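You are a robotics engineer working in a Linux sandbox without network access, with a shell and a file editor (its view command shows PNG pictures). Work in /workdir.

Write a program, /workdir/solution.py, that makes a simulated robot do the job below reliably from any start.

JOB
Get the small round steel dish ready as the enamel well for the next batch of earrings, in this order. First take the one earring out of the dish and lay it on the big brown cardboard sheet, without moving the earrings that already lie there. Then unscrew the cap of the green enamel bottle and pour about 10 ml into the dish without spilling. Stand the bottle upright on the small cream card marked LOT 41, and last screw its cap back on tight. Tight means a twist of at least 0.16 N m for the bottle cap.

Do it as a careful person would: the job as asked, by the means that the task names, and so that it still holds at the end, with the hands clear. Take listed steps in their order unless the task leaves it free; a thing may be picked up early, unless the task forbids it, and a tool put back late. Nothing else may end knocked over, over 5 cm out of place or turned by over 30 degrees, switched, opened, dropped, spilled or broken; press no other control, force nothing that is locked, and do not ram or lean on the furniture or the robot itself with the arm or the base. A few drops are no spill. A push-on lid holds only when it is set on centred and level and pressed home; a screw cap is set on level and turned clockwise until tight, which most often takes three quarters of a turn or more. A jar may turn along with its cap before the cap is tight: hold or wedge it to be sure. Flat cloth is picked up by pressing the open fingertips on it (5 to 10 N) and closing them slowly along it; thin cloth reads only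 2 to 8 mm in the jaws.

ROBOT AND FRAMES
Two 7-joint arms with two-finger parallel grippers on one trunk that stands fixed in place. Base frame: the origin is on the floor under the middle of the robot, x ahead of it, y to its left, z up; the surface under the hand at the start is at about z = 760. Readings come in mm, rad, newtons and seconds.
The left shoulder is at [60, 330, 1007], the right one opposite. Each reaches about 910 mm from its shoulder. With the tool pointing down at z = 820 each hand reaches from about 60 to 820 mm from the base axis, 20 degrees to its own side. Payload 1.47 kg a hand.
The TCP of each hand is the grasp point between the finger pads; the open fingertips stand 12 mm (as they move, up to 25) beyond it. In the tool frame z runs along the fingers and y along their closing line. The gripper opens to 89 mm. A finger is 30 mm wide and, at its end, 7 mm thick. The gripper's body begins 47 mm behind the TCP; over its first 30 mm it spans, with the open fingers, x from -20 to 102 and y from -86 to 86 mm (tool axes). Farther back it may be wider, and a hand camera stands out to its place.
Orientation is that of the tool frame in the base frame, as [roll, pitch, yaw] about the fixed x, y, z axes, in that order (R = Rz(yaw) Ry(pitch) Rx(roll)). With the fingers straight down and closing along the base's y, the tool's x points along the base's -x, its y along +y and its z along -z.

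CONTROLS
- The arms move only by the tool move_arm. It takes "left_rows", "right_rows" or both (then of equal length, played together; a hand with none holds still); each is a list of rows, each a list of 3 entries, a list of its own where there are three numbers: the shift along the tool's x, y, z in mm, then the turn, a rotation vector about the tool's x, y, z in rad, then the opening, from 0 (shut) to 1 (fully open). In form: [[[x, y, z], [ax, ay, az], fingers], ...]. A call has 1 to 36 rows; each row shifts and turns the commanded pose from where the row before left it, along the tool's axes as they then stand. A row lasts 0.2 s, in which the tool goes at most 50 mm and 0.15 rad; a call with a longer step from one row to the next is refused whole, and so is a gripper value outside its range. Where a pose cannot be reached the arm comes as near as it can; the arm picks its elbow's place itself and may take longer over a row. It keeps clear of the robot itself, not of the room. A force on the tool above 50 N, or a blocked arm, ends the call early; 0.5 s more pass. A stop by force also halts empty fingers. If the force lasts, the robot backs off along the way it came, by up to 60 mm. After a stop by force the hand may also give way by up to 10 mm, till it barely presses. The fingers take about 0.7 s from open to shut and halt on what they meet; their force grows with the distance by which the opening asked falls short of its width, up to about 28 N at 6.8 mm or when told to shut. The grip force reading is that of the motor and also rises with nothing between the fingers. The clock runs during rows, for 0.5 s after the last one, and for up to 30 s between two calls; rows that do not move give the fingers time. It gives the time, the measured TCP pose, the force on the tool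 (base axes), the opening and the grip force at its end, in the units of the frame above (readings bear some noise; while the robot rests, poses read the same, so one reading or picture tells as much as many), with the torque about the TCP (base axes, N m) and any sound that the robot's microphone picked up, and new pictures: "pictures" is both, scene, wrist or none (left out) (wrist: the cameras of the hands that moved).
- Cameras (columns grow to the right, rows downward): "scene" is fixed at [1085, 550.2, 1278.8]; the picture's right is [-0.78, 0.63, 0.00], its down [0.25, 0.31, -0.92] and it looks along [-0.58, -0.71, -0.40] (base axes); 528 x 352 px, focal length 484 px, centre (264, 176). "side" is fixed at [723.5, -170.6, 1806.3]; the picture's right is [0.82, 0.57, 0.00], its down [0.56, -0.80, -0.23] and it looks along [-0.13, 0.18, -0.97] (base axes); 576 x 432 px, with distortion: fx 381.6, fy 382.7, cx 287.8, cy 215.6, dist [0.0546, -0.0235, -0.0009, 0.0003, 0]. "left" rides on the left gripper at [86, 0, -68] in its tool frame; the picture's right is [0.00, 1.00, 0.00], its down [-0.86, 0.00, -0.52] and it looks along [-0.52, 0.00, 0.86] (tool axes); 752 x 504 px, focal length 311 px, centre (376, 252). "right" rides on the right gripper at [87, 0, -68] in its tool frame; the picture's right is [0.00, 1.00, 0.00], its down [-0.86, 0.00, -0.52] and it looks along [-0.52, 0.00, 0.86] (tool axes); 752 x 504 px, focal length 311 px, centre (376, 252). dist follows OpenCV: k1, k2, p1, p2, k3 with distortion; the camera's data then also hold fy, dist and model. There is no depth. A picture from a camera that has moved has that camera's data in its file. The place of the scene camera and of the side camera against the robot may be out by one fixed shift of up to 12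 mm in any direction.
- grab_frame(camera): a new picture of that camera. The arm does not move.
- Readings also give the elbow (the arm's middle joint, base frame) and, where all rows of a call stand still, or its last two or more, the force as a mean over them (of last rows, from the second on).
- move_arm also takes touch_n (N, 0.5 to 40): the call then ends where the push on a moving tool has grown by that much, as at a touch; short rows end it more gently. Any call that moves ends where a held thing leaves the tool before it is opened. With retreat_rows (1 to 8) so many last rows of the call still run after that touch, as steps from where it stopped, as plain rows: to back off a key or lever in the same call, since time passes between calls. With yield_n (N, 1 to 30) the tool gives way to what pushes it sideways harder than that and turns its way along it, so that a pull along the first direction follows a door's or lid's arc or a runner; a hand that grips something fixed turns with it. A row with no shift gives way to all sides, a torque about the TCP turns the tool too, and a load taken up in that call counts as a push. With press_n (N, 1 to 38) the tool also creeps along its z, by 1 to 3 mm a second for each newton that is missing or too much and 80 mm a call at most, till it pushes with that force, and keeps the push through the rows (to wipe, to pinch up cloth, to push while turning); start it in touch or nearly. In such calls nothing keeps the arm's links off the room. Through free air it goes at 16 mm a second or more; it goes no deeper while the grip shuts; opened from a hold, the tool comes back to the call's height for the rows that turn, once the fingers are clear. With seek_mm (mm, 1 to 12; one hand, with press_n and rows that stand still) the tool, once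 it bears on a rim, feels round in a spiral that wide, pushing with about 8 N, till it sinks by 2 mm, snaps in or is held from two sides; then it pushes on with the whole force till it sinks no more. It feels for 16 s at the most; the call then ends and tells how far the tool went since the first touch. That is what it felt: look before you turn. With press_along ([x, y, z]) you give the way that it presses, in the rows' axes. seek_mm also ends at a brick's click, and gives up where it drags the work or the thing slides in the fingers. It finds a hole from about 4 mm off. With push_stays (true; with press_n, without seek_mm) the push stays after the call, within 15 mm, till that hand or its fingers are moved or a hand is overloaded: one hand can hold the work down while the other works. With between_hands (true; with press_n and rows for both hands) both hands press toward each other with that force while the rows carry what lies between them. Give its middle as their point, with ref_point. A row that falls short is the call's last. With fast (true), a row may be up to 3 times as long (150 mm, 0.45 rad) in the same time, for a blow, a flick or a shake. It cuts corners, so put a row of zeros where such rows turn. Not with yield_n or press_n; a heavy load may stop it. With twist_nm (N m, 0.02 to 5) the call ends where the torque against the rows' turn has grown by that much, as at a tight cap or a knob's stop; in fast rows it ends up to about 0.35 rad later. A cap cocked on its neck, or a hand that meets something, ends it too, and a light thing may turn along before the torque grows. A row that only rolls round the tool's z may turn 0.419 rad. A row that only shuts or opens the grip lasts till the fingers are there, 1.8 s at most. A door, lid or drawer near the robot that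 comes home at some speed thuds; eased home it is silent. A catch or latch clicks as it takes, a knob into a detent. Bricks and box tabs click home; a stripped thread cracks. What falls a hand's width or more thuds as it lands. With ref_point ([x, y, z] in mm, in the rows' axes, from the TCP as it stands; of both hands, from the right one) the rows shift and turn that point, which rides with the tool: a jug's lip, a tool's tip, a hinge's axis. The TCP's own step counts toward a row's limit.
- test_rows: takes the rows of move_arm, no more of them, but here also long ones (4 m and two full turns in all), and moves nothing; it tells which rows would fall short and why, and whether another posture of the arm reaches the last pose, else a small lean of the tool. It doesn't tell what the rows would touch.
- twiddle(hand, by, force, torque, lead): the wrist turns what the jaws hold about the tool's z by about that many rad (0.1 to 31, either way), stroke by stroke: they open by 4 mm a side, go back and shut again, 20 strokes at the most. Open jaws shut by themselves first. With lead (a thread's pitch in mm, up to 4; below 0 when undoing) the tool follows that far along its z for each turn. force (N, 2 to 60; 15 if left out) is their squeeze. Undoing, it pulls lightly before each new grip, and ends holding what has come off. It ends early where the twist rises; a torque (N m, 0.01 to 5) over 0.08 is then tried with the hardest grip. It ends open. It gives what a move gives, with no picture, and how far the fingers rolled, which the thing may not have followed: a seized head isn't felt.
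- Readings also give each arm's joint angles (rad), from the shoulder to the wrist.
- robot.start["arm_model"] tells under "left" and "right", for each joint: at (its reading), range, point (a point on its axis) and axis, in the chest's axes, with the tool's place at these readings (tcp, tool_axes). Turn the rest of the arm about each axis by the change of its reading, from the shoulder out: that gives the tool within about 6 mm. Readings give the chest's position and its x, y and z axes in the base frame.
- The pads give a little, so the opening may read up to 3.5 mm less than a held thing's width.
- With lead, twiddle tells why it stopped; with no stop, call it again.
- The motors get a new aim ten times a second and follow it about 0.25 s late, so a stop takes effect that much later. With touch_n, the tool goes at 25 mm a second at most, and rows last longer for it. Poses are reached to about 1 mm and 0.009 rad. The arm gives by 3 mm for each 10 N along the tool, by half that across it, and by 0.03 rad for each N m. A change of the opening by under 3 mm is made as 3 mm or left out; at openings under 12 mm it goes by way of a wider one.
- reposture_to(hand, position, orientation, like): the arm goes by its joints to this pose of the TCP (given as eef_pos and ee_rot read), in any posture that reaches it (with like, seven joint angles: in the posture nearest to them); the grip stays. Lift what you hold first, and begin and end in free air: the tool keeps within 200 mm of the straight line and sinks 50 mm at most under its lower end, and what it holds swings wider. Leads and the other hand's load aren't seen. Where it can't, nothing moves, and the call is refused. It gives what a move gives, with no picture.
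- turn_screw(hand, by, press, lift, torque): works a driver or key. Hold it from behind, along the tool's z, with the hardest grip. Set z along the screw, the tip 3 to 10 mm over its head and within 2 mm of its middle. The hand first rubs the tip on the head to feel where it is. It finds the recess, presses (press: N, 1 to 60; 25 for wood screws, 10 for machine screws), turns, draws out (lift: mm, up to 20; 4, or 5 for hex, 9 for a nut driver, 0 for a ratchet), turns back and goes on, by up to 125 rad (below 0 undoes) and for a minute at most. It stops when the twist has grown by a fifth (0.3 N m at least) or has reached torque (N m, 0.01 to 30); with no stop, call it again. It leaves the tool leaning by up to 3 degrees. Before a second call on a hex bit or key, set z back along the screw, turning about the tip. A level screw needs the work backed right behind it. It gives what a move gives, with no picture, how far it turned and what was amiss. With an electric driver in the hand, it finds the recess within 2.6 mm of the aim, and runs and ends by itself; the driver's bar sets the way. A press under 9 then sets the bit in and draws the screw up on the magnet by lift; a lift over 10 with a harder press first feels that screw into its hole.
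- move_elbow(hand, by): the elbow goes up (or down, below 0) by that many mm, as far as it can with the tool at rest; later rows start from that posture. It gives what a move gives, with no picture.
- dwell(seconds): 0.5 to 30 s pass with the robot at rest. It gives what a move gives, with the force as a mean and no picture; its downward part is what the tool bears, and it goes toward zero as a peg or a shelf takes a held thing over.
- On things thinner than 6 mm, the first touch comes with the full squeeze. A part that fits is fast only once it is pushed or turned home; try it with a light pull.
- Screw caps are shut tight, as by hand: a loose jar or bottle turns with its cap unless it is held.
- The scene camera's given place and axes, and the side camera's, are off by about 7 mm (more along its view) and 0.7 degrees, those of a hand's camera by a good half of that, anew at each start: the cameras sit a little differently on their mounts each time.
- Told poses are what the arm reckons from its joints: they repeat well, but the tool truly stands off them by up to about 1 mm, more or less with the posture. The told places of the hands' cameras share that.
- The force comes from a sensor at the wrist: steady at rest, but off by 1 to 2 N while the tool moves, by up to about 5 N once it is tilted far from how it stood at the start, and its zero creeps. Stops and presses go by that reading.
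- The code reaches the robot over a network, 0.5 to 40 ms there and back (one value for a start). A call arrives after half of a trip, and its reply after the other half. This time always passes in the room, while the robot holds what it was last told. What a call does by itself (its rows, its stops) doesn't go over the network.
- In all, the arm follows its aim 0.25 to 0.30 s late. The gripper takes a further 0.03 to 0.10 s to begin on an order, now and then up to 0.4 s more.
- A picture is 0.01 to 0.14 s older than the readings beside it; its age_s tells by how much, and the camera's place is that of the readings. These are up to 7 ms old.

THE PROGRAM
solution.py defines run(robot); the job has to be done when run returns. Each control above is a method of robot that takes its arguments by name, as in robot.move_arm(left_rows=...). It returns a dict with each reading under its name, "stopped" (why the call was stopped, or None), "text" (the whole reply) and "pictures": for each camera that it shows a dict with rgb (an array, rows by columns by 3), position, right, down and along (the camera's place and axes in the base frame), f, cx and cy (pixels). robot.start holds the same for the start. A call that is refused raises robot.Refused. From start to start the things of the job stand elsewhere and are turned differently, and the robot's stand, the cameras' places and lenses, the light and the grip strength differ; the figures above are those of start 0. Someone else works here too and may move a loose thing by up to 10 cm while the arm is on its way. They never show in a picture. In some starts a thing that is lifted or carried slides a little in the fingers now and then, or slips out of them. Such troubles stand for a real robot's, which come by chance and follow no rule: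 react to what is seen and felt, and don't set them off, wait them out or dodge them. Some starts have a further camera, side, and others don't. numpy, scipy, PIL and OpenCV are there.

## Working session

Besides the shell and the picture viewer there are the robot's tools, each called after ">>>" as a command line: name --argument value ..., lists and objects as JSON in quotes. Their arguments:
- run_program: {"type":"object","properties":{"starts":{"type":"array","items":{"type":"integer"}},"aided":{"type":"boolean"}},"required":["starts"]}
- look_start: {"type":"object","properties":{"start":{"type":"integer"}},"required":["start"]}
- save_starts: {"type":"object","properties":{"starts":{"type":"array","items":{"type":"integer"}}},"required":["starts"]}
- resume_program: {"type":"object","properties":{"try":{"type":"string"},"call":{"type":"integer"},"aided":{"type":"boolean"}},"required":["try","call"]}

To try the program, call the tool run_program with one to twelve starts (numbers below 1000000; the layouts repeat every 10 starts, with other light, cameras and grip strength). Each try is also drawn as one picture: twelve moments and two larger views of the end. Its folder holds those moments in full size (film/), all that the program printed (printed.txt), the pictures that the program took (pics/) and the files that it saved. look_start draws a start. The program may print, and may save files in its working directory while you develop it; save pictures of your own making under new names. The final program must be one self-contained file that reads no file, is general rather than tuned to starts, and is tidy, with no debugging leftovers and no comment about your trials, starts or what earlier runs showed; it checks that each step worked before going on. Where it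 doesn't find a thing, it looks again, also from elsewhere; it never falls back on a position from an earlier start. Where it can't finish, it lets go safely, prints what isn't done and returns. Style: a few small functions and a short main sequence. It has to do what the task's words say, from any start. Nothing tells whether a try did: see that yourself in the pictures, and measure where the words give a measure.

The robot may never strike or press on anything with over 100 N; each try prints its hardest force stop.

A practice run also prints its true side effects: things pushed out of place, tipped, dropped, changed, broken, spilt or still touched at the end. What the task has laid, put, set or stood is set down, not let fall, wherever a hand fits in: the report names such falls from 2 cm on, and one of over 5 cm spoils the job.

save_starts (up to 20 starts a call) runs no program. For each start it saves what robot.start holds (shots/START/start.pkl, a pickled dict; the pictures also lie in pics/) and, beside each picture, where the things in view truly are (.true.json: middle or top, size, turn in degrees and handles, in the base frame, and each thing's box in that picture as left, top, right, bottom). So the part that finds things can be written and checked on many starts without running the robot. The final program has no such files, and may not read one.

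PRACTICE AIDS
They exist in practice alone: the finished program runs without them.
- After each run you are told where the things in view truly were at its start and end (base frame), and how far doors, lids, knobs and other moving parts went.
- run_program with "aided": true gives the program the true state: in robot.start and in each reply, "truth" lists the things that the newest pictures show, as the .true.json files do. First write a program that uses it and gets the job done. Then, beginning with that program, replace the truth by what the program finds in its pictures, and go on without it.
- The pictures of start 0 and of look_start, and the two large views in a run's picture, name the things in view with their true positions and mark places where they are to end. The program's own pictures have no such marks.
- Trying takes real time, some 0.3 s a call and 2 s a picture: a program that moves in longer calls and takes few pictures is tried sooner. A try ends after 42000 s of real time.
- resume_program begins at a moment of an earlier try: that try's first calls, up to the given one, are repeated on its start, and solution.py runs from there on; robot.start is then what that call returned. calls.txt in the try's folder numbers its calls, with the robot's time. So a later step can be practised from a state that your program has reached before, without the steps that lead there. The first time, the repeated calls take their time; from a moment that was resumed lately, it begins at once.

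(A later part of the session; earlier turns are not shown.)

```bash
cd /workdir; ls; echo ------; cat src/1_arm.py; echo -----; cat src/0_dev.py; echo -----; cat src/2_calib.py
```

```text
e1.py
e2.py
e3.py
e4.py
e5.py
e6.py
e7.py
e8.py
e9.py
kin.py
lib0.py
m0.pkl
mont.py
mounts.pkl
off.py
pics
pm.py
runs
shots
solution.py
src
start0
t1.py
t2.py
t3.py
t4.py
truth.py
v
------
"""Readies the steel dish as an enamel well: earring out, 10 ml in, bottle capped on its card.

Lengths are in mm and angles in degrees, in the base frame. A hand's attitude is (az, tilt):
the fingers lean by tilt from straight down toward the bearing az, with the camera on that side.
"""
import cv2
import numpy as np
from scipy.optimize import least_squares, minimize
from scipy.spatial.transform import Rotation

TABLE = 760.0
TIP = 25.3
FULL_OPENING = 88.8
UP = np.array([0.0, 0.0, 1.0])


class Trouble(Exception):
    """A step could not be finished."""


def attitude(az, tilt):
    return Rotation.from_euler("ZY", [az, -tilt], degrees=True).as_matrix() @ np.diag([1.0, -1, -1])


def heading(az):
    return np.array([np.cos(np.radians(az)), np.sin(np.radians(az)), 0.0])


def at(xy, z):
    return np.array([xy[0], xy[1], z], float)


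def apart(a, b):
    return float(np.linalg.norm(np.subtract(a[:2], b[:2])))


class Hand:
    """One arm with its gripper and its camera; both hands share the newest readings."""

    def __init__(self, robot, name, readings):
        self.robot, self.name, self.readings = robot, name, readings
        self.side = 1 if name == "left" else -1
        self.least_az = 150 if name == "left" else -150
        self.gap = FULL_OPENING
        self.mount = np.zeros(6)

    def read(self, key):
        return np.array(self.readings[f"{self.name}_{key}"], float)

    @property
    def pos(self):
        return self.read("eef_pos")

    @property
    def axes(self):
        return Rotation.from_euler("xyz", self.read("ee_rot")).as_matrix()

    @property
    def angles(self):
        _, y, z = self.axes.T
        az = (np.degrees(np.arctan2(y[0], -y[1])) - self.least_az) % 360 + self.least_az
        return az, np.degrees(np.arctan2(z @ heading(az), -z[2]))

    def play(self, rows, **options):
        """Runs the rows; returns why they were stopped, or None."""
        for i in range(0, len(rows), 36):
            part = [[list(map(float, s)), list(map(float, t)), self.gap / FULL_OPENING] for s, t in rows[i:i + 36]]
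            reply = self.robot.move_arm(**{f"{self.name}_rows": part}, pictures="none", **options)
            self.readings.update(reply)
            if reply["stopped"]:
                return reply["stopped"]
        return None

    def go(self, pos=None, az=None, tilt=None, step=35, turn=7.5, point=np.zeros(3), **options):
        """Moves a point of the tool (the TCP if none is given) in a line to pos."""
        p, R = self.pos, self.axes
        start = np.r_[p + R @ point, self.angles]
        goal = np.r_[start[:3] if pos is None else pos, start[3] if az is None else az, start[4] if tilt is None else tilt]
        way = goal - start
        sweep = np.hypot(*way[3:])
        count = int(np.ceil(max(np.linalg.norm(way[:3]) / step, sweep / turn, 0.5)))
        rows = []
        for share in np.arange(1, count + 1) / count:
            here = start + share * way
            S = attitude(*here[3:])
            q = here[:3] - S @ point
            rows.append((R.T @ (q - p), Rotation.from_matrix(R.T @ S).as_rotvec()))
            p, R = q, S
        stop = self.play(rows, **options)
        log(self, goal, p, R, stop)
        return stop

    def grip(self, gap, **options):
        self.gap = gap
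        self.play([(np.zeros(3), np.zeros(3))], **options)
        log(self, gap, None, None, None)
        return float(self.read("opening"))

    def wait(self, seconds):
        self.readings.update(self.robot.dwell(seconds=seconds))

    def reposture(self, pos, az, tilt, like):
        turn = Rotation.from_matrix(attitude(az, tilt)).as_euler("xyz")
        self.readings.update(self.robot.reposture_to(hand=self.name, position=list(map(float, pos)), orientation=list(map(float, turn)), like=like))

    def look(self, tag=""):
        reply = self.robot.grab_frame(camera=self.name)
        keep(self, reply, tag)
        return View(reply["pictures"][self.name], self.mount)

    def look_at(self, target, az, tilt, distance, tag=""):
        """Takes a picture with the target well clear of the fingers."""
        camera = np.array([87.0, 0, -68])
        sight = attitude(az, tilt) @ [-0.3, 0, 0.954]
        self.go(target - distance * sight, az, tilt, point=camera)
        return self.look(tag)

    def park(self):
        self.go(at(self.pos, max(self.pos[2], 950)))
        self.go([400, 300 * self.side, 1000], tilt=0)


class View:
    """A picture of a hand's camera, its pose corrected by the mount's measured error."""

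    def __init__(self, picture, mount):
        self.picture, self.rgb = picture, picture["rgb"]
        told = np.column_stack([picture[key] for key in ("right", "down", "along")])
        self.axes = told @ Rotation.from_rotvec(mount[3:] / 1000).as_matrix()
        self.origin = picture["position"] + told @ mount[:3]
        self.f, self.centre = picture["f"], np.array([picture["cx"], picture["cy"]]) - 0.5

    def pixels(self, points):
        local = (points - self.origin) @ self.axes
        return self.f * local[..., :2] / np.maximum(local[..., 2:], 1) + self.centre

    def points(self, pixels, z):
        flat = (pixels - self.centre) / self.f
        rays = np.concatenate([flat, np.ones_like(flat[..., :1])], -1) @ self.axes.T
        return self.origin + rays * (z - self.origin[2]) / rays[..., 2:]

    def sample(self, points, image=None):
        uv = self.pixels(points).astype(np.float32)
        return cv2.remap(self.rgb if image is None else image, uv[..., 0], uv[..., 1], cv2.INTER_LINEAR)


def grid(centre, half, cell):
    """Points of a level square, x along the columns and y along the rows."""
    steps = np.arange(-half, half + cell / 2, cell)
    x, y = np.meshgrid(steps, steps)
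    return np.dstack([x, y, 0 * x]) + centre
-----
import pickle,os
def note(*a):
    with open('log.txt','a') as f: print(*a,file=f)
LAST={}
def log(h,goal,p,R,stop):
    r=lambda v,n=1:np.round(np.array(v,float),n).tolist()
    if p is None: note(f'  {h.name[0]} grip',goal,'->',h.read('opening'),h.read('finger_force'),'t',h.readings['clock']);return
    e=h.pos-p;a=np.degrees(Rotation.from_matrix(R.T@h.axes).magnitude())
    bad=np.linalg.norm(e)>3 or a>2
    note(f'  {h.name[0]} go',r(goal),('SHORT ' if bad and not stop else '')+'err',r(e),round(a,1),'F',r(h.read('wrist_force')),'q',r(h.read('joint angles'),2),'t',h.readings['clock'],('STOP '+stop.split(':')[1][:42]) if stop else '')
def keep(h,reply,tag):
    LAST['n']=LAST.get('n',0)+1
    LAST['truth']=reply.get('truth')
    pickle.dump(dict(pic=reply['pictures'][h.name],truth=reply.get('truth'),pos=h.pos,axes=h.axes,mount=h.mount,hand=h.name,opening=h.read('opening'),clock=h.readings['clock']),open(f"k{LAST['n']:03d}_{tag}.pkl",'wb'))
def true(name,near=None):
    c=[x for x in (LAST['truth'] or []) if x['name']==name]
    if near is not None: c.sort(key=lambda x:np.linalg.norm(np.array(x['centre'])-near))
    if c: LAST[name]=c[0]
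    else: note('  (not in view)',name)
    return LAST.get(name)
def tc(name,near=None): return np.array(true(name,near)['centre'])
-----


def table_texture(view, points):
    """The bench's fine pattern as seen from above, and where the view truly shows it."""
    grey = view.sample(points, cv2.cvtColor(view.rgb, cv2.COLOR_RGB2GRAY)).astype(np.float32)
    u, v = np.moveaxis(view.pixels(points), -1, 0)
    clear = (u > 5) & (u < view.rgb.shape[1] - 5) & (v > 5) & (v < 270)
    return cv2.GaussianBlur(grey, (0, 0), 1.2) - cv2.GaussianBlur(grey, (0, 0), 7), clear


def matching_pixels(first, second, centre, size=20, reach=18):
    """Pairs of pixels at which two views show the same spot of the bench."""
    points = grid(centre, 260, 1.0)
    (a, clear_a), (b, clear_b) = table_texture(first, points), table_texture(second, points)
    pairs, wide = [], size + reach
    for row in range(wide, len(points) - wide, 20):
        for col in range(wide, len(points) - wide, 20):
            patch = np.s_[row - size:row + size + 1, col - size:col + size + 1]
            if not (clear_a[patch].all() and clear_b[patch].all()):
                continue
            score = cv2.matchTemplate(b[row - wide:row + wide + 1, col - wide:col + wide + 1], a[patch], cv2.TM_CCOEFF_NORMED)
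            y, x = np.unravel_index(score.argmax(), score.shape)
            if score[y, x] > 0.7 and 0 < min(x, y) and max(x, y) < 2 * reach:
                peak = lambda s: (s[0] - s[2]) / (2 * (s[0] - 2 * s[1] + s[2]))
                shift = [x - reach + peak(score[y, x - 1:x + 2]), y - reach + peak(score[y - 1:y + 2, x]), 0]
                pairs.append((first.pixels(points[row, col]), second.pixels(points[row, col] + shift)))
    return np.reshape(pairs, (-1, 2, 2))


def fit_mount(pictures, centre):
    """The shift (mm) and turn (mrad) of a camera on its mount that make its pictures of the bench agree."""
    mount = np.zeros(6)
    for _ in range(2):
        views = [View(picture, mount) for picture in pictures]
        pairs = {(i, j): matching_pixels(views[i], views[j], centre) for i in range(len(views)) for j in range(i)}

        def misfit(m):
            views = [View(picture, m) for picture in pictures]
            gaps = [views[j].pixels(views[i].points(p[:, 0], TABLE)) - p[:, 1] for (i, j), p in pairs.items()]
            return np.r_[np.concatenate(gaps).ravel(), m / 10]

        mount = least_squares(misfit, mount, loss="soft_l1", f_scale=0.5).x
    note('calib',np.round(mount,1),[len(p) for p in pairs.values()],'med',np.median(np.abs(misfit(mount))).round(2))
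    return mount
```

```bash
cd /workdir; cat e8.py; echo ------; cat e9.py; echo -----; cat off.py; echo ----; cat pm.py; echo ----; cat truth.py; ls runs; ls runs/009_start0 runs/010_start0
```

```text
def lean(hand,xy):
    d=np.array(xy[:2])-[60,330]
    az=np.degrees(np.arctan2(d[1],d[0]))+360
    r=np.linalg.norm(d)
    return az,float(np.interp(r,[660,780,840,880],[10,30,42,55]))
def run(robot):
    rd=dict(robot.start);L,R=Hand(robot,'left',rd),Hand(robot,'right',rd)
    LAST['truth']=robot.start['truth']
    for n in('green enamel bottle','steel dish','lot card','cardboard sheet'): true(n)
    L.go([400,300,1050])
    for az,t in((180,0),(90,20),(0,35)): R.look_at(np.array([520,-100,TABLE]),az,t,290,'calR')
    dish=tc('steel dish')
    R.gap=24
    R.look_at(at(dish,767),90,15,250,'dish')
    R.look_at(at(dish,767),90,15,135,'ear');e=true('green earring');c=np.array(e['centre'])
    sheet=tc('cardboard sheet')
    az=(e['yaw']+90-5)%180+5
    R.go(at(c,830),az,0);R.look('ear')
    R.go(at(c,799),az,0);R.go(at(c,785),az,0,step=1.5,touch_n=1.5)
    R.play([(np.zeros(3),np.zeros(3))]*3,press_n=4);R.grip(0,press_n=4)
    R.go(at(c,830),step=10);R.look('held')
    spot=at(sheet+[-65,-10,0],0)
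    R.go(at(spot,830),step=20);R.look('spot')
    R.go(at(spot,802));R.go(at(spot,780),step=1.5,touch_n=1);R.go(R.pos+2*UP);R.grip(24);R.go(R.pos+40*UP)
    R.look_at(at(spot,763),az,10,140,'laid');print('earring',true('green earring'),true('cardboard sheet')['centre'])
    R.look_at(at(dish,767),90,15,135,'empty')
    R.gap=70
    R.go([420,-300,950],90,0)
    R.reposture([420,-280,900],90,84,[.5,.6,-.4,2.4,1.8,1.7,-2.9])
    for az,t in((180,0),(270,20),(360,35)): L.look_at(np.array([520,120,TABLE]),az,t,330,'calL')
    b=tc('green enamel bottle');az,t=lean(L,b)
    L.gap=42
    L.look_at(at(b,820),az,max(t,35),260,'bot');b=tc('green enamel bottle')
    point=np.array([0,0,12.])
    L.go(at(b,850)-attitude(az,t)[:,2]*50+10*UP,az,t,point=point);L.look('bot');b=tc('green enamel bottle')
    L.go(at(b,850),az,t,point=point,step=10);L.look('botnear');L.grip(0)
    L.go(at(b,975),az,t,point=point,step=20);L.look('carry')
    stage=np.array([390,-150.])
    L.go(at(stage,975),az,t,point=point,step=25);L.go(at(stage,860),az,t,point=point,step=20);L.look('carry')
    L.go(at(stage,835),az,t,point=point,step=1.5,touch_n=2);L.grip(42);L.go(L.pos+60*UP)
    L.go(at(stage+[0,80],1000),450,0)
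    R.go(at(stage+[0,-100],811),90,84);R.look('side');b=tc('green enamel bottle');print('staged',true('green enamel bottle'))
    R.go(at(b+[0,-9,0],811),90,84,step=15);R.grip(0);R.look('inhand')
    L.gap=36
    L.go(at(b,920),410,0);L.look('top');b=tc('green enamel bottle')
    L.go(at(b,866),410,0,step=10)
    for i in range(6):
        L.grip(0);L.go(at(b,867+i*.8),485,0)
        if i>=3 and not L.go(L.pos+8*UP,step=1,touch_n=4): break
        L.grip(36);L.go(at(b,866+i*.8+.8),410,0)
    R.look('off');print('off',true('green enamel bottle'),R.pos)
    L.go(L.pos+35*UP,450,0,step=15);R.look('off');L.look('cap');print('cap',true('bottle cap',L.pos),L.pos)
    L.go([420,200,900],450,0);L.look('cap')
    R.go(R.pos+50*UP,step=15);R.look('open')
    card=tc('lot card');print('END',true('steel dish')['centre'],card)
------
def run(robot):
    rd=dict(robot.start);rd.update(robot.dwell(seconds=.5));L,R=Hand(robot,'left',rd),Hand(robot,'right',rd)
    L.gap=R.gap=0
    R.look('open');b=tc('green enamel bottle');dish=tc('steel dish')
    lip=R.axes.T@(b+[0,10,46]-R.pos)
    def tip(th,turn=4,back=0):
        t=np.radians(max(th,40));h=max(787+8+41/np.tan(t)+6/np.sin(t),803)
        R.go(at(dish+[0,-2-back,0],h),90,84-th,point=lip,turn=turn,step=20)
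    def weigh(n):
        R.go(at(dish+[0,-30,0],910),90,84,point=lip,step=20)
        out=[]
        for i in range(n):
            R.wait(6);out.append(R.read('mean force')[2])
        note('WEIGH',rd['clock'],np.round(out,3),round(np.mean(out),3),R.read('moment'),L.read('mean force'))
    def away(tag):
        R.go(at(dish+[0,-110,0],910),90,84,point=lip,step=20)
        L.look_at(at(dish,772),270,10,170,tag+'L1');L.look_at(at(dish,772),315,45,170,tag+'L2')
        L.go([450,150,950])
    weigh(6);away('v0');weigh(3)
    for k,(th,n) in enumerate(((95,5),(97,4),(99,4),(104,6))):
        tip(40);tip(80);R.look(f'v{k}pre');tip(th,2)
        for i in range(n):
            R.look(f'v{k}flow{i}');R.wait(1)
        tip(75,6)
        for i,w in enumerate((.5,3,8)):
            R.wait(w);R.look(f'v{k+1}rest{i}')
        tip(40);weigh(3);away(f'v{k+1}');weigh(3)
-----
import glob,pickle
for f in sorted(glob.glob('src/[1-8]*.py')): exec(open(f).read())
note=print
np.set_printoptions(precision=2,suppress=True,linewidth=200)
def K(run,tag): return [pickle.load(open(f,'rb')) for f in sorted(glob.glob(f'runs/{run}/k*_{tag}.pkl'))]
def T(k,name):
    c=[x for x in k['truth'] or [] if x['name']==name];return c[0] if c else None
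----
import sys,cv2,numpy as np,pickle,os
# pm.py out cols scale x0,y0,x1,y1 pkls...
out,cols,sc=sys.argv[1],int(sys.argv[2]),float(sys.argv[3]);box=list(map(int,sys.argv[4].split(',')))
ims=[]
for f in sys.argv[5:]:
    im=pickle.load(open(f,'rb'))['pic']['rgb'][box[1]:box[3],box[0]:box[2],::-1]
    im=cv2.resize(im,None,fx=sc,fy=sc,interpolation=cv2.INTER_CUBIC if sc>1 else cv2.INTER_AREA)
    p=f.split('/');cv2.putText(im,p[-2].split('start')[-1]+' '+p[-1][1:-4],(3,12),0,.4,(0,255,255),1);ims.append(im)
while len(ims)%cols: ims.append(np.zeros_like(ims[0]))
cv2.imwrite(out,np.vstack([np.hstack(ims[i:i+cols]) for i in range(0,len(ims),cols)]))
----
import json,glob
def truth(s):
    T={}
    for f in sorted(glob.glob(f'shots/{s}/pics/*.true.json')):
        for t in json.load(open(f))['things']:
            T[(t['name'],tuple(t['centre']))]=t
    return list(T.values())
if __name__=='__main__':
    for s in range(20):
        print('---',s)
        for t in sorted(truth(s),key=lambda t:t['name']):
            if t['name'] in('bottle cap','spray button'): continue
            if s>=10 and t['name'] not in ('green earring','green enamel bottle','steel dish','lot card','cardboard sheet'): continue
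            print('  ',t['name'],t['centre'],t.get('size'),t.get('yaw'),t.get('tilt'),t.get('foot_top_z'))
002_start0
003_start0
004_start0
005_start0
006_start0
007_start0
008_start0
009_start0
009_start3
009_start5
009_start8
010_start0
runs/009_start0:
calls.txt
film
film.png
k001_calR.pkl
k002_calR.pkl
k003_calR.pkl
k004_dish.pkl
k005_ear.pkl
k006_ear.pkl
k007_held.pkl
k008_spot.pkl
k009_laid.pkl
k010_empty.pkl
k011_calL.pkl
k012_calL.pkl
k013_calL.pkl
k014_bot.pkl
k015_bot.pkl
k016_botnear.pkl
k017_carry.pkl
k018_carry.pkl
k019_side.pkl
k020_inhand.pkl
k021_top.pkl
k022_off.pkl
k023_off.pkl
k024_cap.pkl
k025_cap.pkl
k026_open.pkl
pics
printed.txt
solution.py

runs/010_start0:
calls.txt
film
film.png
k001_open.pkl
k002_v0L1.pkl
k003_v0L2.pkl
k004_v0pre.pkl
k005_v0flow0.pkl
k006_v0flow1.pkl
k007_v0flow2.pkl
k008_v0flow3.pkl
k009_v0flow4.pkl
k010_v1rest0.pkl
k011_v1rest1.pkl
k012_v1rest2.pkl
k013_v1L1.pkl
k014_v1L2.pkl
k015_v1pre.pkl
k016_v1flow0.pkl
k017_v1flow1.pkl
k018_v1flow2.pkl
k019_v1flow3.pkl
k020_v2rest0.pkl
k021_v2rest1.pkl
k022_v2rest2.pkl
k023_v2L1.pkl
k024_v2L2.pkl
k025_v2pre.pkl
k026_v2flow0.pkl
k027_v2flow1.pkl
k028_v2flow2.pkl
k029_v2flow3.pkl
k030_v3rest0.pkl
k031_v3rest1.pkl
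k032_v3rest2.pkl
k033_v3L1.pkl
k034_v3L2.pkl
k035_v3pre.pkl
k036_v3flow0.pkl
k037_v3flow1.pkl
k038_v3flow2.pkl
k039_v3flow3.pkl
k040_v3flow4.pkl
k041_v3flow5.pkl
k042_v4rest0.pkl
k043_v4rest1.pkl
k044_v4rest2.pkl
k045_v4L1.pkl
k046_v4L2.pkl
log.txt
pics
printed.txt
solution.py
```

View /workdir/start0/pics/000_scene.png

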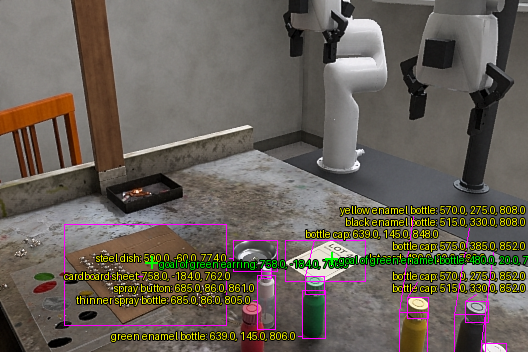

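```bash
cd /workdir; python pm.py v/a.png 4 0.6 0,0,752,504 runs/009_start0/k00[1-9]* runs/009_start0/k01[0-6]*; cat runs/009_start0/printed.txt | head -60; python truth.py | head -60
```

```text
  l go [400.0, 300.0, 1050.0, 179.9, -0.0] err [-0.2, 0.0, -0.1] 0.1 F [0.1, -0.1, -0.1] q [0.57, -0.51, -0.38, 2.25, -0.18, 1.38, -2.87] t 1.4 
  r go [433.0, -100.0, 1036.7, 180.0, 0.0] err [0.8, -0.9, -0.6] 0.2 F [0.5, -0.1, 0.0] q [1.08, 0.19, -0.66, 1.86, 0.13, 1.14, -2.77] t 3.4 
  r go [520.0, -112.9, 1049.7, 90.0, 20.0] err [-0.9, 0.8, 0.6] 0.3 F [-0.2, 0.0, -0.1] q [1.01, 0.02, -0.82, 2.1, 0.44, 1.0, -1.61] t 6.6 
  r go [432.6, -100.0, 1036.5, 0.0, 35.0] err [0.2, -0.5, -0.5] 0.2 F [-0.2, 0.5, -0.3] q [0.07, -0.49, 0.64, 2.75, -0.32, 0.34, 1.01] t 9.8 
  r go [590.0, -49.3, 1016.8, 90.0, 15.0] err [0.4, 1.0, 0.1] 0.5 F [0.2, 0.2, 0.0] q [0.63, 0.34, -0.38, 1.76, 0.44, 1.03, -1.52] t 13.0 
  r go [590.0, -54.2, 901.9, 90.0, 15.0] err [0.0, 0.2, -0.1] 0.3 F [-0.1, -0.1, 0.1] q [0.61, 0.51, -0.34, 1.87, 0.6, 0.79, -1.68] t 14.3 
  r go [590.0, -61.0, 830.0, 180.0, 0.0] err [0.2, -0.3, -0.3] 0.2 F [-0.3, 0.5, 0.0] q [0.62, 0.57, -0.18, 1.67, 0.12, 0.92, -2.75] t 17.5 
  r go [590.0, -61.0, 799.0, 180.0, 0.0] err [-0.6, -0.1, -0.4] 0.2 F [0.1, -0.2, -0.2] q [0.61, 0.62, -0.16, 1.69, 0.13, 0.85, -2.75] t 18.5 
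  r go [590.0, -61.0, 785.0, 180.0, 0.0] err [-0.3, 0.0, 7.6] 0.4 F [0.1, 0.2, 0.3] q [0.61, 0.63, -0.16, 1.69, 0.12, 0.83, -2.74] t 20.4 STOP  the force on the tool changed by as much 
  r grip 0 -> 5.6 26.6 t 22.7
  r go [590.0, -61.0, 830.0, 180.0, -0.6] SHORT err [-1.0, 0.2, -5.6] 0.1 F [-0.1, 0.1, 0.1] q [0.61, 0.57, -0.16, 1.69, 0.1, 0.88, -2.74] t 24.1 
  r go [693.0, -194.0, 830.0, 180.0, -0.5] err [-0.1, 0.1, 0.1] 0.4 F [-0.1, 0.3, 0.0] q [0.34, 0.75, -0.18, 1.37, 0.15, 1.03, -3.01] t 26.5 
  r go [693.0, -194.0, 802.0, 180.0, -0.2] err [0.2, -0.5, 0.8] 0.4 F [-0.1, 0.0, 0.0] q [0.34, 0.79, -0.18, 1.39, 0.15, 0.97, -3.01] t 28.1 
  r go [693.0, -194.0, 780.0, 180.0, -0.5] err [1.0, -0.1, 12.6] 0.4 F [0.2, -0.1, 0.7] q [0.33, 0.81, -0.17, 1.38, 0.15, 0.96, -3.01] t 30.5 STOP  the force on the tool changed by as much 
  r go [694.0, -194.1, 794.6, 180.0, -0.1] err [-1.7, -0.3, -0.8] 0.2 F [-0.1, -0.1, 0.1] q [0.33, 0.8, -0.17, 1.39, 0.15, 0.96, -3.01] t 32.1 
  r grip 24 -> 24.1 0.1 t 33.1
  r go [693.1, -194.8, 833.7, 180.0, -0.1] err [-0.4, 0.4, -0.5] 0.5 F [0.0, -0.1, -0.5] q [0.33, 0.74, -0.17, 1.37, 0.13, 1.03, -3.0] t 34.0 
  r go [674.8, -194.0, 901.8, 180.0, 10.0] SHORT err [-13.8, 0.0, 3.5] 2.5 F [0.3, 0.0, 0.1] q [0.22, 1.26, -0.12, 0.44, 0.14, 1.57, -2.97] t 35.1 
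earring {'name': 'green earring', 'centre': [691.0, -196.0, 765.0], 'size': [15.0, 17.0, 6.0], 'yaw': 95.0, 'tilt': 14, 'foot_top_z': [761.0, 770.0]} [758.0, -184.0, 762.0]
  r go [590.0, -54.2, 901.9, 90.0, 15.0] err [-0.3, -1.0, -0.1] 0.3 F [0.0, 0.1, 0.1] q [0.57, 0.5, -0.3, 1.88, 0.57, 0.78, -1.67] t 38.3 
  r go [420.0, -300.0, 950.0, 90.0, 0.0] err [-0.9, 0.7, 0.8] 0.3 F [0.0, -0.1, 0.1] q [0.57, -0.39, -0.45, 2.44, -0.18, 1.07, -1.33] t 40.7 
  l go [421.0, 120.0, 1074.8, 180.0, 0.0] err [-0.1, -0.2, -0.1] 0.1 F [0.3, 0.2, 0.1] q [0.7, 0.06, -0.27, 1.85, 0.02, 1.23, -2.72] t 46.1 
  l go [520.0, 134.6, 1089.7, 270.0, 20.0] err [-0.2, 0.4, 0.2] 0.3 F [0.0, 0.3, 0.1] q [0.54, -0.03, -0.39, 2.03, 0.38, 1.12, -1.59] t 50.1 
  l go [420.5, 120.0, 1074.7, 360.0, 35.0] err [-0.1, 0.2, -0.2] 0.1 F [0.3, -0.1, -0.2] q [0.03, -0.73, 0.7, 2.77, 0.13, 0.48, 0.61] t 53.3 
  l go [564.3, 168.9, 1067.9, 342.3, 35.0] err [0.7, -0.1, -0.0] 0.3 F [-0.1, -0.2, 0.0] q [0.09, -0.2, 0.24, 2.54, 0.14, 0.19, -0.1] t 55.1 
  l go [630.7, 147.6, 909.2, 342.3, 10.0] err [-1.5, -0.2, 0.4] 0.3 F [0.1, -0.1, -0.1] q [0.08, 0.35, 0.26, 1.79, -0.11, 0.85, 0.07] t 57.2 
  l go [639.0, 145.0, 850.0, 342.3, 10.0] err [-0.3, -0.2, -0.2] 0.4 F [-0.1, 0.1, 0.3] q [0.1, 0.46, 0.24, 1.81, -0.16, 0.72, 0.1] t 59.2 
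  l grip 0 -> 26.0 27.9 t 60.8
  l go [639.0, 145.0, 975.0, 342.3, 10.0] err [0.3, 0.1, -0.1] 0.3 F [0.1, -0.1, -0.6] q [0.09, 0.32, 0.26, 1.63, -0.1, 1.02, 0.06] t 63.6 
  l go [390.0, -150.0, 975.0, 342.3, 10.0] err [2.2, -0.4, -0.5] 0.4 F [-0.1, 0.6, -0.5] q [0.59, 0.29, 0.48, 1.68, -0.28, 1.08, 0.86] t 67.4 
  l go [390.0, -150.0, 860.0, 342.3, 10.0] err [-0.3, 0.5, -0.0] 0.2 F [0.0, -0.2, -0.6] q [0.62, 0.41, 0.43, 1.86, -0.39, 0.81, 0.95] t 69.1 
  l go [390.0, -150.0, 835.0, 342.3, 10.0] err [0.3, 0.1, 15.0] 0.4 F [0.3, 0.0, 0.4] q [0.63, 0.43, 0.42, 1.86, -0.41, 0.79, 0.97] t 71.4 STOP  the force on the tool changed by as much 
  l grip 42 -> 42.0 0.0 t 72.3
  l go [388.3, -149.3, 921.8, 342.3, 10.0] err [-0.9, 0.3, -1.3] 0.3 F [-0.2, 0.3, 0.4] q [0.6, 0.35, 0.46, 1.81, -0.33, 0.92, 0.9] t 73.3 
  l go [390.0, -70.0, 1000.0, 450.0, 0.0] err [-0.5, -0.1, 0.9] 0.4 F [0.2, 0.4, 0.0] q [0.66, 0.14, 0.24, 1.78, -0.04, 1.22, 2.48] t 76.9 
  r go [390.0, -250.0, 811.0, 90.0, 84.0] err [-0.3, 0.2, 0.3] 0.3 F [0.0, 0.5, 0.0] q [0.21, 0.71, -0.67, 2.33, 1.29, 1.93, -3.06] t 78.2 
staged {'name': 'green enamel bottle', 'centre': [390.0, -150.0, 806.0], 'size': [33.0, 33.0, 92.0], 'yaw': -72.0, 'tilt': 0, 'foot_top_z': [760.0, 852.0]}
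  r go [390.0, -159.0, 811.0, 90.0, 84.0] err [0.8, -0.3, -0.2] 0.1 F [-0.2, 0.2, 0.1] q [0.36, 0.61, -0.56, 2.44, 1.49, 1.79, -3.01] t 80.2 
  r grip 0 -> 32.0 28.1 t 81.9
  l go [390.0, -150.0, 920.0, 410.0, 0.0] err [0.6, -0.2, 0.4] 0.4 F [0.2, 0.2, 0.3] q [0.7, 0.44, 0.32, 1.61, -0.15, 1.12, 1.94] t 83.7 
  l go [390.0, -150.0, 866.0, 410.0, 0.0] err [-0.3, 0.4, -0.7] 0.4 F [0.0, -0.3, 0.1] q [0.71, 0.49, 0.31, 1.71, -0.17, 0.97, 1.95] t 85.5 
  l grip 0 -> 26.4 27.9 t 86.5
  l go [390.0, -150.0, 867.0, 485.0, 0.0] err [0.1, -0.3, -0.5] 0.2 F [0.9, 1.8, -1.4] q [1.19, 0.49, -0.26, 1.7, 0.14, 0.97, 3.06] t 89.8 
  l grip 36 -> 36.4 0.0 t 91.6
  l go [390.0, -150.0, 866.8, 410.0, 0.0] err [0.1, -0.1, -0.2] 0.3 F [0.4, -0.3, -0.1] q [0.99, 0.48, -0.03, 1.69, 0.02, 0.98, 1.83] t 94.4 
  l grip 0 -> 26.4 27.8 t 95.3
  l go [390.0, -150.0, 867.8, 485.0, 0.0] err [0.1, 0.4, -0.7] 0.4 F [0.3, 0.3, 0.2] q [1.17, 0.48, -0.24, 1.7, 0.14, 0.97, 3.06] t 98.1 
  l grip 36 -> 36.4 0.0 t 99.1
  l go [390.0, -150.0, 867.6, 410.0, 0.0] err [0.1, 0.2, 0.2] 0.3 F [0.3, 0.1, -0.2] q [0.99, 0.47, -0.02, 1.7, 0.0, 0.96, 1.84] t 101.8 
  l grip 0 -> 26.0 27.7 t 102.8
  l go [390.0, -150.0, 868.6, 485.0, 0.0] err [-0.1, 0.4, -0.7] 0.3 F [0.1, 0.1, 0.2] q [1.17, 0.48, -0.23, 1.7, 0.13, 0.98, 3.07] t 105.6 
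  l grip 36 -> 36.4 0.0 t 106.5
  l go [390.0, -150.0, 868.4, 410.0, 0.0] err [0.1, 0.2, 0.6] 0.5 F [0.1, -0.2, 0.2] q [0.97, 0.47, -0.01, 1.7, 0.01, 0.97, 1.84] t 109.3 
  l grip 0 -> 26.0 28.1 t 110.5
  l go [390.0, -150.0, 869.4, 485.0, 0.0] err [0.3, 0.1, 0.3] 0.4 F [0.3, 0.4, 2.4] q [1.19, 0.48, -0.26, 1.7, 0.15, 0.97, 3.05] t 113.0 
  l go [390.3, -149.9, 877.7, 484.8, -0.3] err [0.0, 0.4, -0.3] 0.2 F [0.4, 0.2, -0.2] q [1.19, 0.47, -0.26, 1.69, 0.14, 0.99, 3.05] t 115.2 
off {'name': 'green enamel bottle', 'centre': [390.0, -149.0, 806.0], 'size': [33.0, 33.0, 92.0], 'yaw': -72.0, 'tilt': 0, 'foot_top_z': [760.0, 852.0]} [ 390.6 -159.2  810.6]
  l go [390.3, -149.5, 912.4, 450.0, 0.0] err [-0.2, -0.1, 0.4] 0.5 F [0.3, 0.2, 0.0] q [1.11, 0.43, -0.17, 1.64, 0.08, 1.09, 2.5] t 116.8 
cap {'name': 'bottle cap', 'centre': [390.0, -150.0, 894.0], 'size': [27.0, 27.0, 15.0], 'yaw': -166.0, 'tilt': 1, 'foot_top_z': [887.0, 902.0]} [ 390.1 -149.6  912.8]
  l go [420.0, 200.0, 900.0, 450.0, 0.0] err [1.0, 1.1, -0.2] 0.4 F [0.1, 0.5, -0.4] q [0.82, -0.22, -0.47, 2.45, -0.13, 0.89, 2.02] t 119.7 
--- 0
   black enamel bottle [515.0, 330.0, 808.0] [32.0, 32.0, 96.0] 90.0 0 [760.0, 856.0]
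   cardboard sheet [758.0, -184.0, 762.0] [257.0, 213.0, 3.0] 90.0 0 [760.0, 764.0]
   green earring [590.0, -61.0, 769.0] [15.0, 17.0, 6.0] 90.0 14 [764.0, 774.0]
   green enamel bottle [639.0, 145.0, 806.0] [33.0, 33.0, 92.0] -72.0 0 [760.0, 852.0]
   hardener bottle [510.0, 450.0, 814.0] [38.0, 38.0, 108.0] -90.0 0 [760.0, 868.0]
   lot card [480.0, 20.0, 760.0] [90.0, 130.0, 1.0] 90.0 0 [760.0, 761.0]
   steel dish [590.0, -60.0, 774.0] [84.0, 82.0, 27.0] 90.0 0 [760.0, 787.0]
   thinner spray bottle [685.0, 86.0, 805.0] [27.0, 27.0, 90.0] 30.0 0 [760.0, 850.0]
   white enamel bottle [575.0, 385.0, 808.0] [32.0, 32.0, 96.0] 90.0 0 [760.0, 856.0]
   yellow enamel bottle [570.0, 275.0, 808.0] [32.0, 32.0, 96.0] 90.0 0 [760.0, 856.0]
--- 1
   black enamel bottle [565.0, 330.0, 808.0] [32.0, 32.0, 96.0] 90.0 0 [760.0, 856.0]
   cardboard sheet [808.0, -183.0, 762.0] [257.0, 213.0, 3.0] 90.0 0 [760.0, 764.0]
   green earring [640.0, -60.0, 769.0] [15.0, 17.0, 6.0] 90.0 14 [764.0, 774.0]
   green enamel bottle [718.0, 210.0, 806.0] [33.0, 33.0, 92.0] 7.0 0 [760.0, 852.0]
   hardener bottle [560.0, 450.0, 814.0] [38.0, 38.0, 108.0] -90.0 0 [760.0, 868.0]
   lot card [532.0, 69.0, 760.0] [90.0, 130.0, 1.0] -114.0 0 [760.0, 761.0]
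   steel dish [640.0, -60.0, 774.0] [84.0, 82.0, 27.0] 90.0 0 [760.0, 787.0]
   white enamel bottle [625.0, 385.0, 808.0] [32.0, 32.0, 96.0] 90.0 0 [760.0, 856.0]
   wooden stirrer [565.0, 547.0, 828.0] [9.0, 4.0, 140.0] 90.0 27 [764.0, 892.0]
   yellow enamel bottle [620.0, 275.0, 808.0] [32.0, 32.0, 96.0] 90.0 0 [760.0, 856.0]
--- 2
   black ashtray [621.0, -453.0, 774.0] [114.0, 150.0, 29.0] 89.0 0 [760.0, 789.0]
   black enamel bottle [515.0, 330.0, 808.0] [32.0, 32.0, 96.0] 90.0 0 [760.0, 856.0]
   cardboard sheet [758.0, -183.0, 762.0] [257.0, 213.0, 3.0] 90.0 0 [760.0, 764.0]
   cigarette butt [575.0, -440.0, 767.0] [24.0, 8.0, 6.0] -20.0 0 [764.0, 770.0]
   green earring [590.0, -60.0, 769.0] [15.0, 17.0, 6.0] 90.0 14 [764.0, 774.0]
   green enamel bottle [802.0, 65.0, 806.0] [33.0, 33.0, 92.0] -55.0 0 [760.0, 852.0]
   lot card [483.0, -7.0, 760.0] [90.0, 130.0, 1.0] 8.0 0 [760.0, 761.0]
   lump of char [602.0, -445.0, 767.0] [12.0, 10.0, 6.0] 90.0 0 [764.0, 770.0]
   steel dish [590.0, -60.0, 774.0] [84.0, 82.0, 27.0] 90.0 0 [760.0, 787.0]
   twisted foil scrap [624.0, -462.0, 768.0] [19.0, 39.0, 9.0] 90.0 0 [764.0, 773.0]
   yellow enamel bottle [570.0, 275.0, 808.0] [32.0, 32.0, 96.0] 90.0 0 [760.0, 856.0]
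--- 3
   black ashtray [671.0, -503.0, 774.0] [114.0, 150.0, 29.0] 89.0 0 [760.0, 789.0]
   black enamel bottle [565.0, 280.0, 808.0] [32.0, 32.0, 96.0] 90.0 0 [760.0, 856.0]
   cardboard sheet [808.0, -233.0, 762.0] [257.0, 213.0, 3.0] 90.0 0 [760.0, 764.0]
   cigarette butt [625.0, -490.0, 767.0] [24.0, 8.0, 6.0] -20.0 0 [764.0, 770.0]
   cigarette butt [718.0, -514.0, 767.0] [30.0, 8.0, 6.0] 36.0 0 [764.0, 770.0]
   green enamel bottle [875.0, 190.0, 806.0] [33.0, 33.0, 92.0] -125.0 0 [760.0, 852.0]
   lot card [530.0, -30.0, 760.0] [90.0, 130.0, 1.0] 90.0 0 [760.0, 761.0]
   lump of char [652.0, -495.0, 767.0] [12.0, 10.0, 6.0] 90.0 0 [764.0, 770.0]
   steel dish [640.0, -110.0, 774.0] [84.0, 82.0, 27.0] 90.0 0 [760.0, 787.0]
   twisted foil scrap [676.0, -533.0, 769.0] [19.0, 32.0, 11.0] 90.0 0 [764.0, 775.0]
   twisted foil scrap [674.0, -512.0, 768.0] [19.0, 39.0, 9.0] 90.0 0 [764.0, 773.0]
   twisted foil scrap [703.0, -534.0, 768.0] [31.0, 20.0, 9.0] 90.0 0 [764.0, 773.0]
   yellow enamel bottle [620.0, 225.0, 808.0] [32.0, 32.0, 96.0] 90.0 0 [760.0, 856.0]
--- 4
   black enamel bottle [515.0, 280.0, 808.0] [32.0, 32.0, 96.0] 90.0 0 [760.0, 856.0]
   cardboard sheet [758.0, -233.0, 762.0] [257.0, 213.0, 3.0] 90.0 0 [760.0, 764.0]
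   cigarette butt [575.0, -490.0, 767.0] [24.0, 8.0, 6.0] -20.0 0 [764.0, 770.0]
   green earring [590.0, -110.0, 769.0] [15.0, 17.0, 6.0] 90.0 14 [764.0, 774.0]
   green enamel bottle [828.0, 103.0, 806.0] [33.0, 33.0, 92.0] -35.0 0 [760.0, 852.0]
   hardener bottle [510.0, 400.0, 814.0] [38.0, 38.0, 108.0] -90.0 0 [760.0, 868.0]
   lot card [471.0, 1.0, 760.0] [90.0, 130.0, 1.0] 84.0 0 [760.0, 761.0]
   steel dish [590.0, -110.0, 774.0] [84.0, 82.0, 27.0] 90.0 0 [760.0, 787.0]
   thinner spray bottle [685.0, 37.0, 805.0] [27.0, 27.0, 90.0] 30.0 0 [760.0, 850.0]
   white enamel bottle [575.0, 335.0, 808.0] [32.0, 32.0, 96.0] 90.0 0 [760.0, 856.0]
   yellow enamel bottle [570.0, 225.0, 808.0] [32.0, 32.0, 96.0] 90.0 0 [760.0, 856.0]
```

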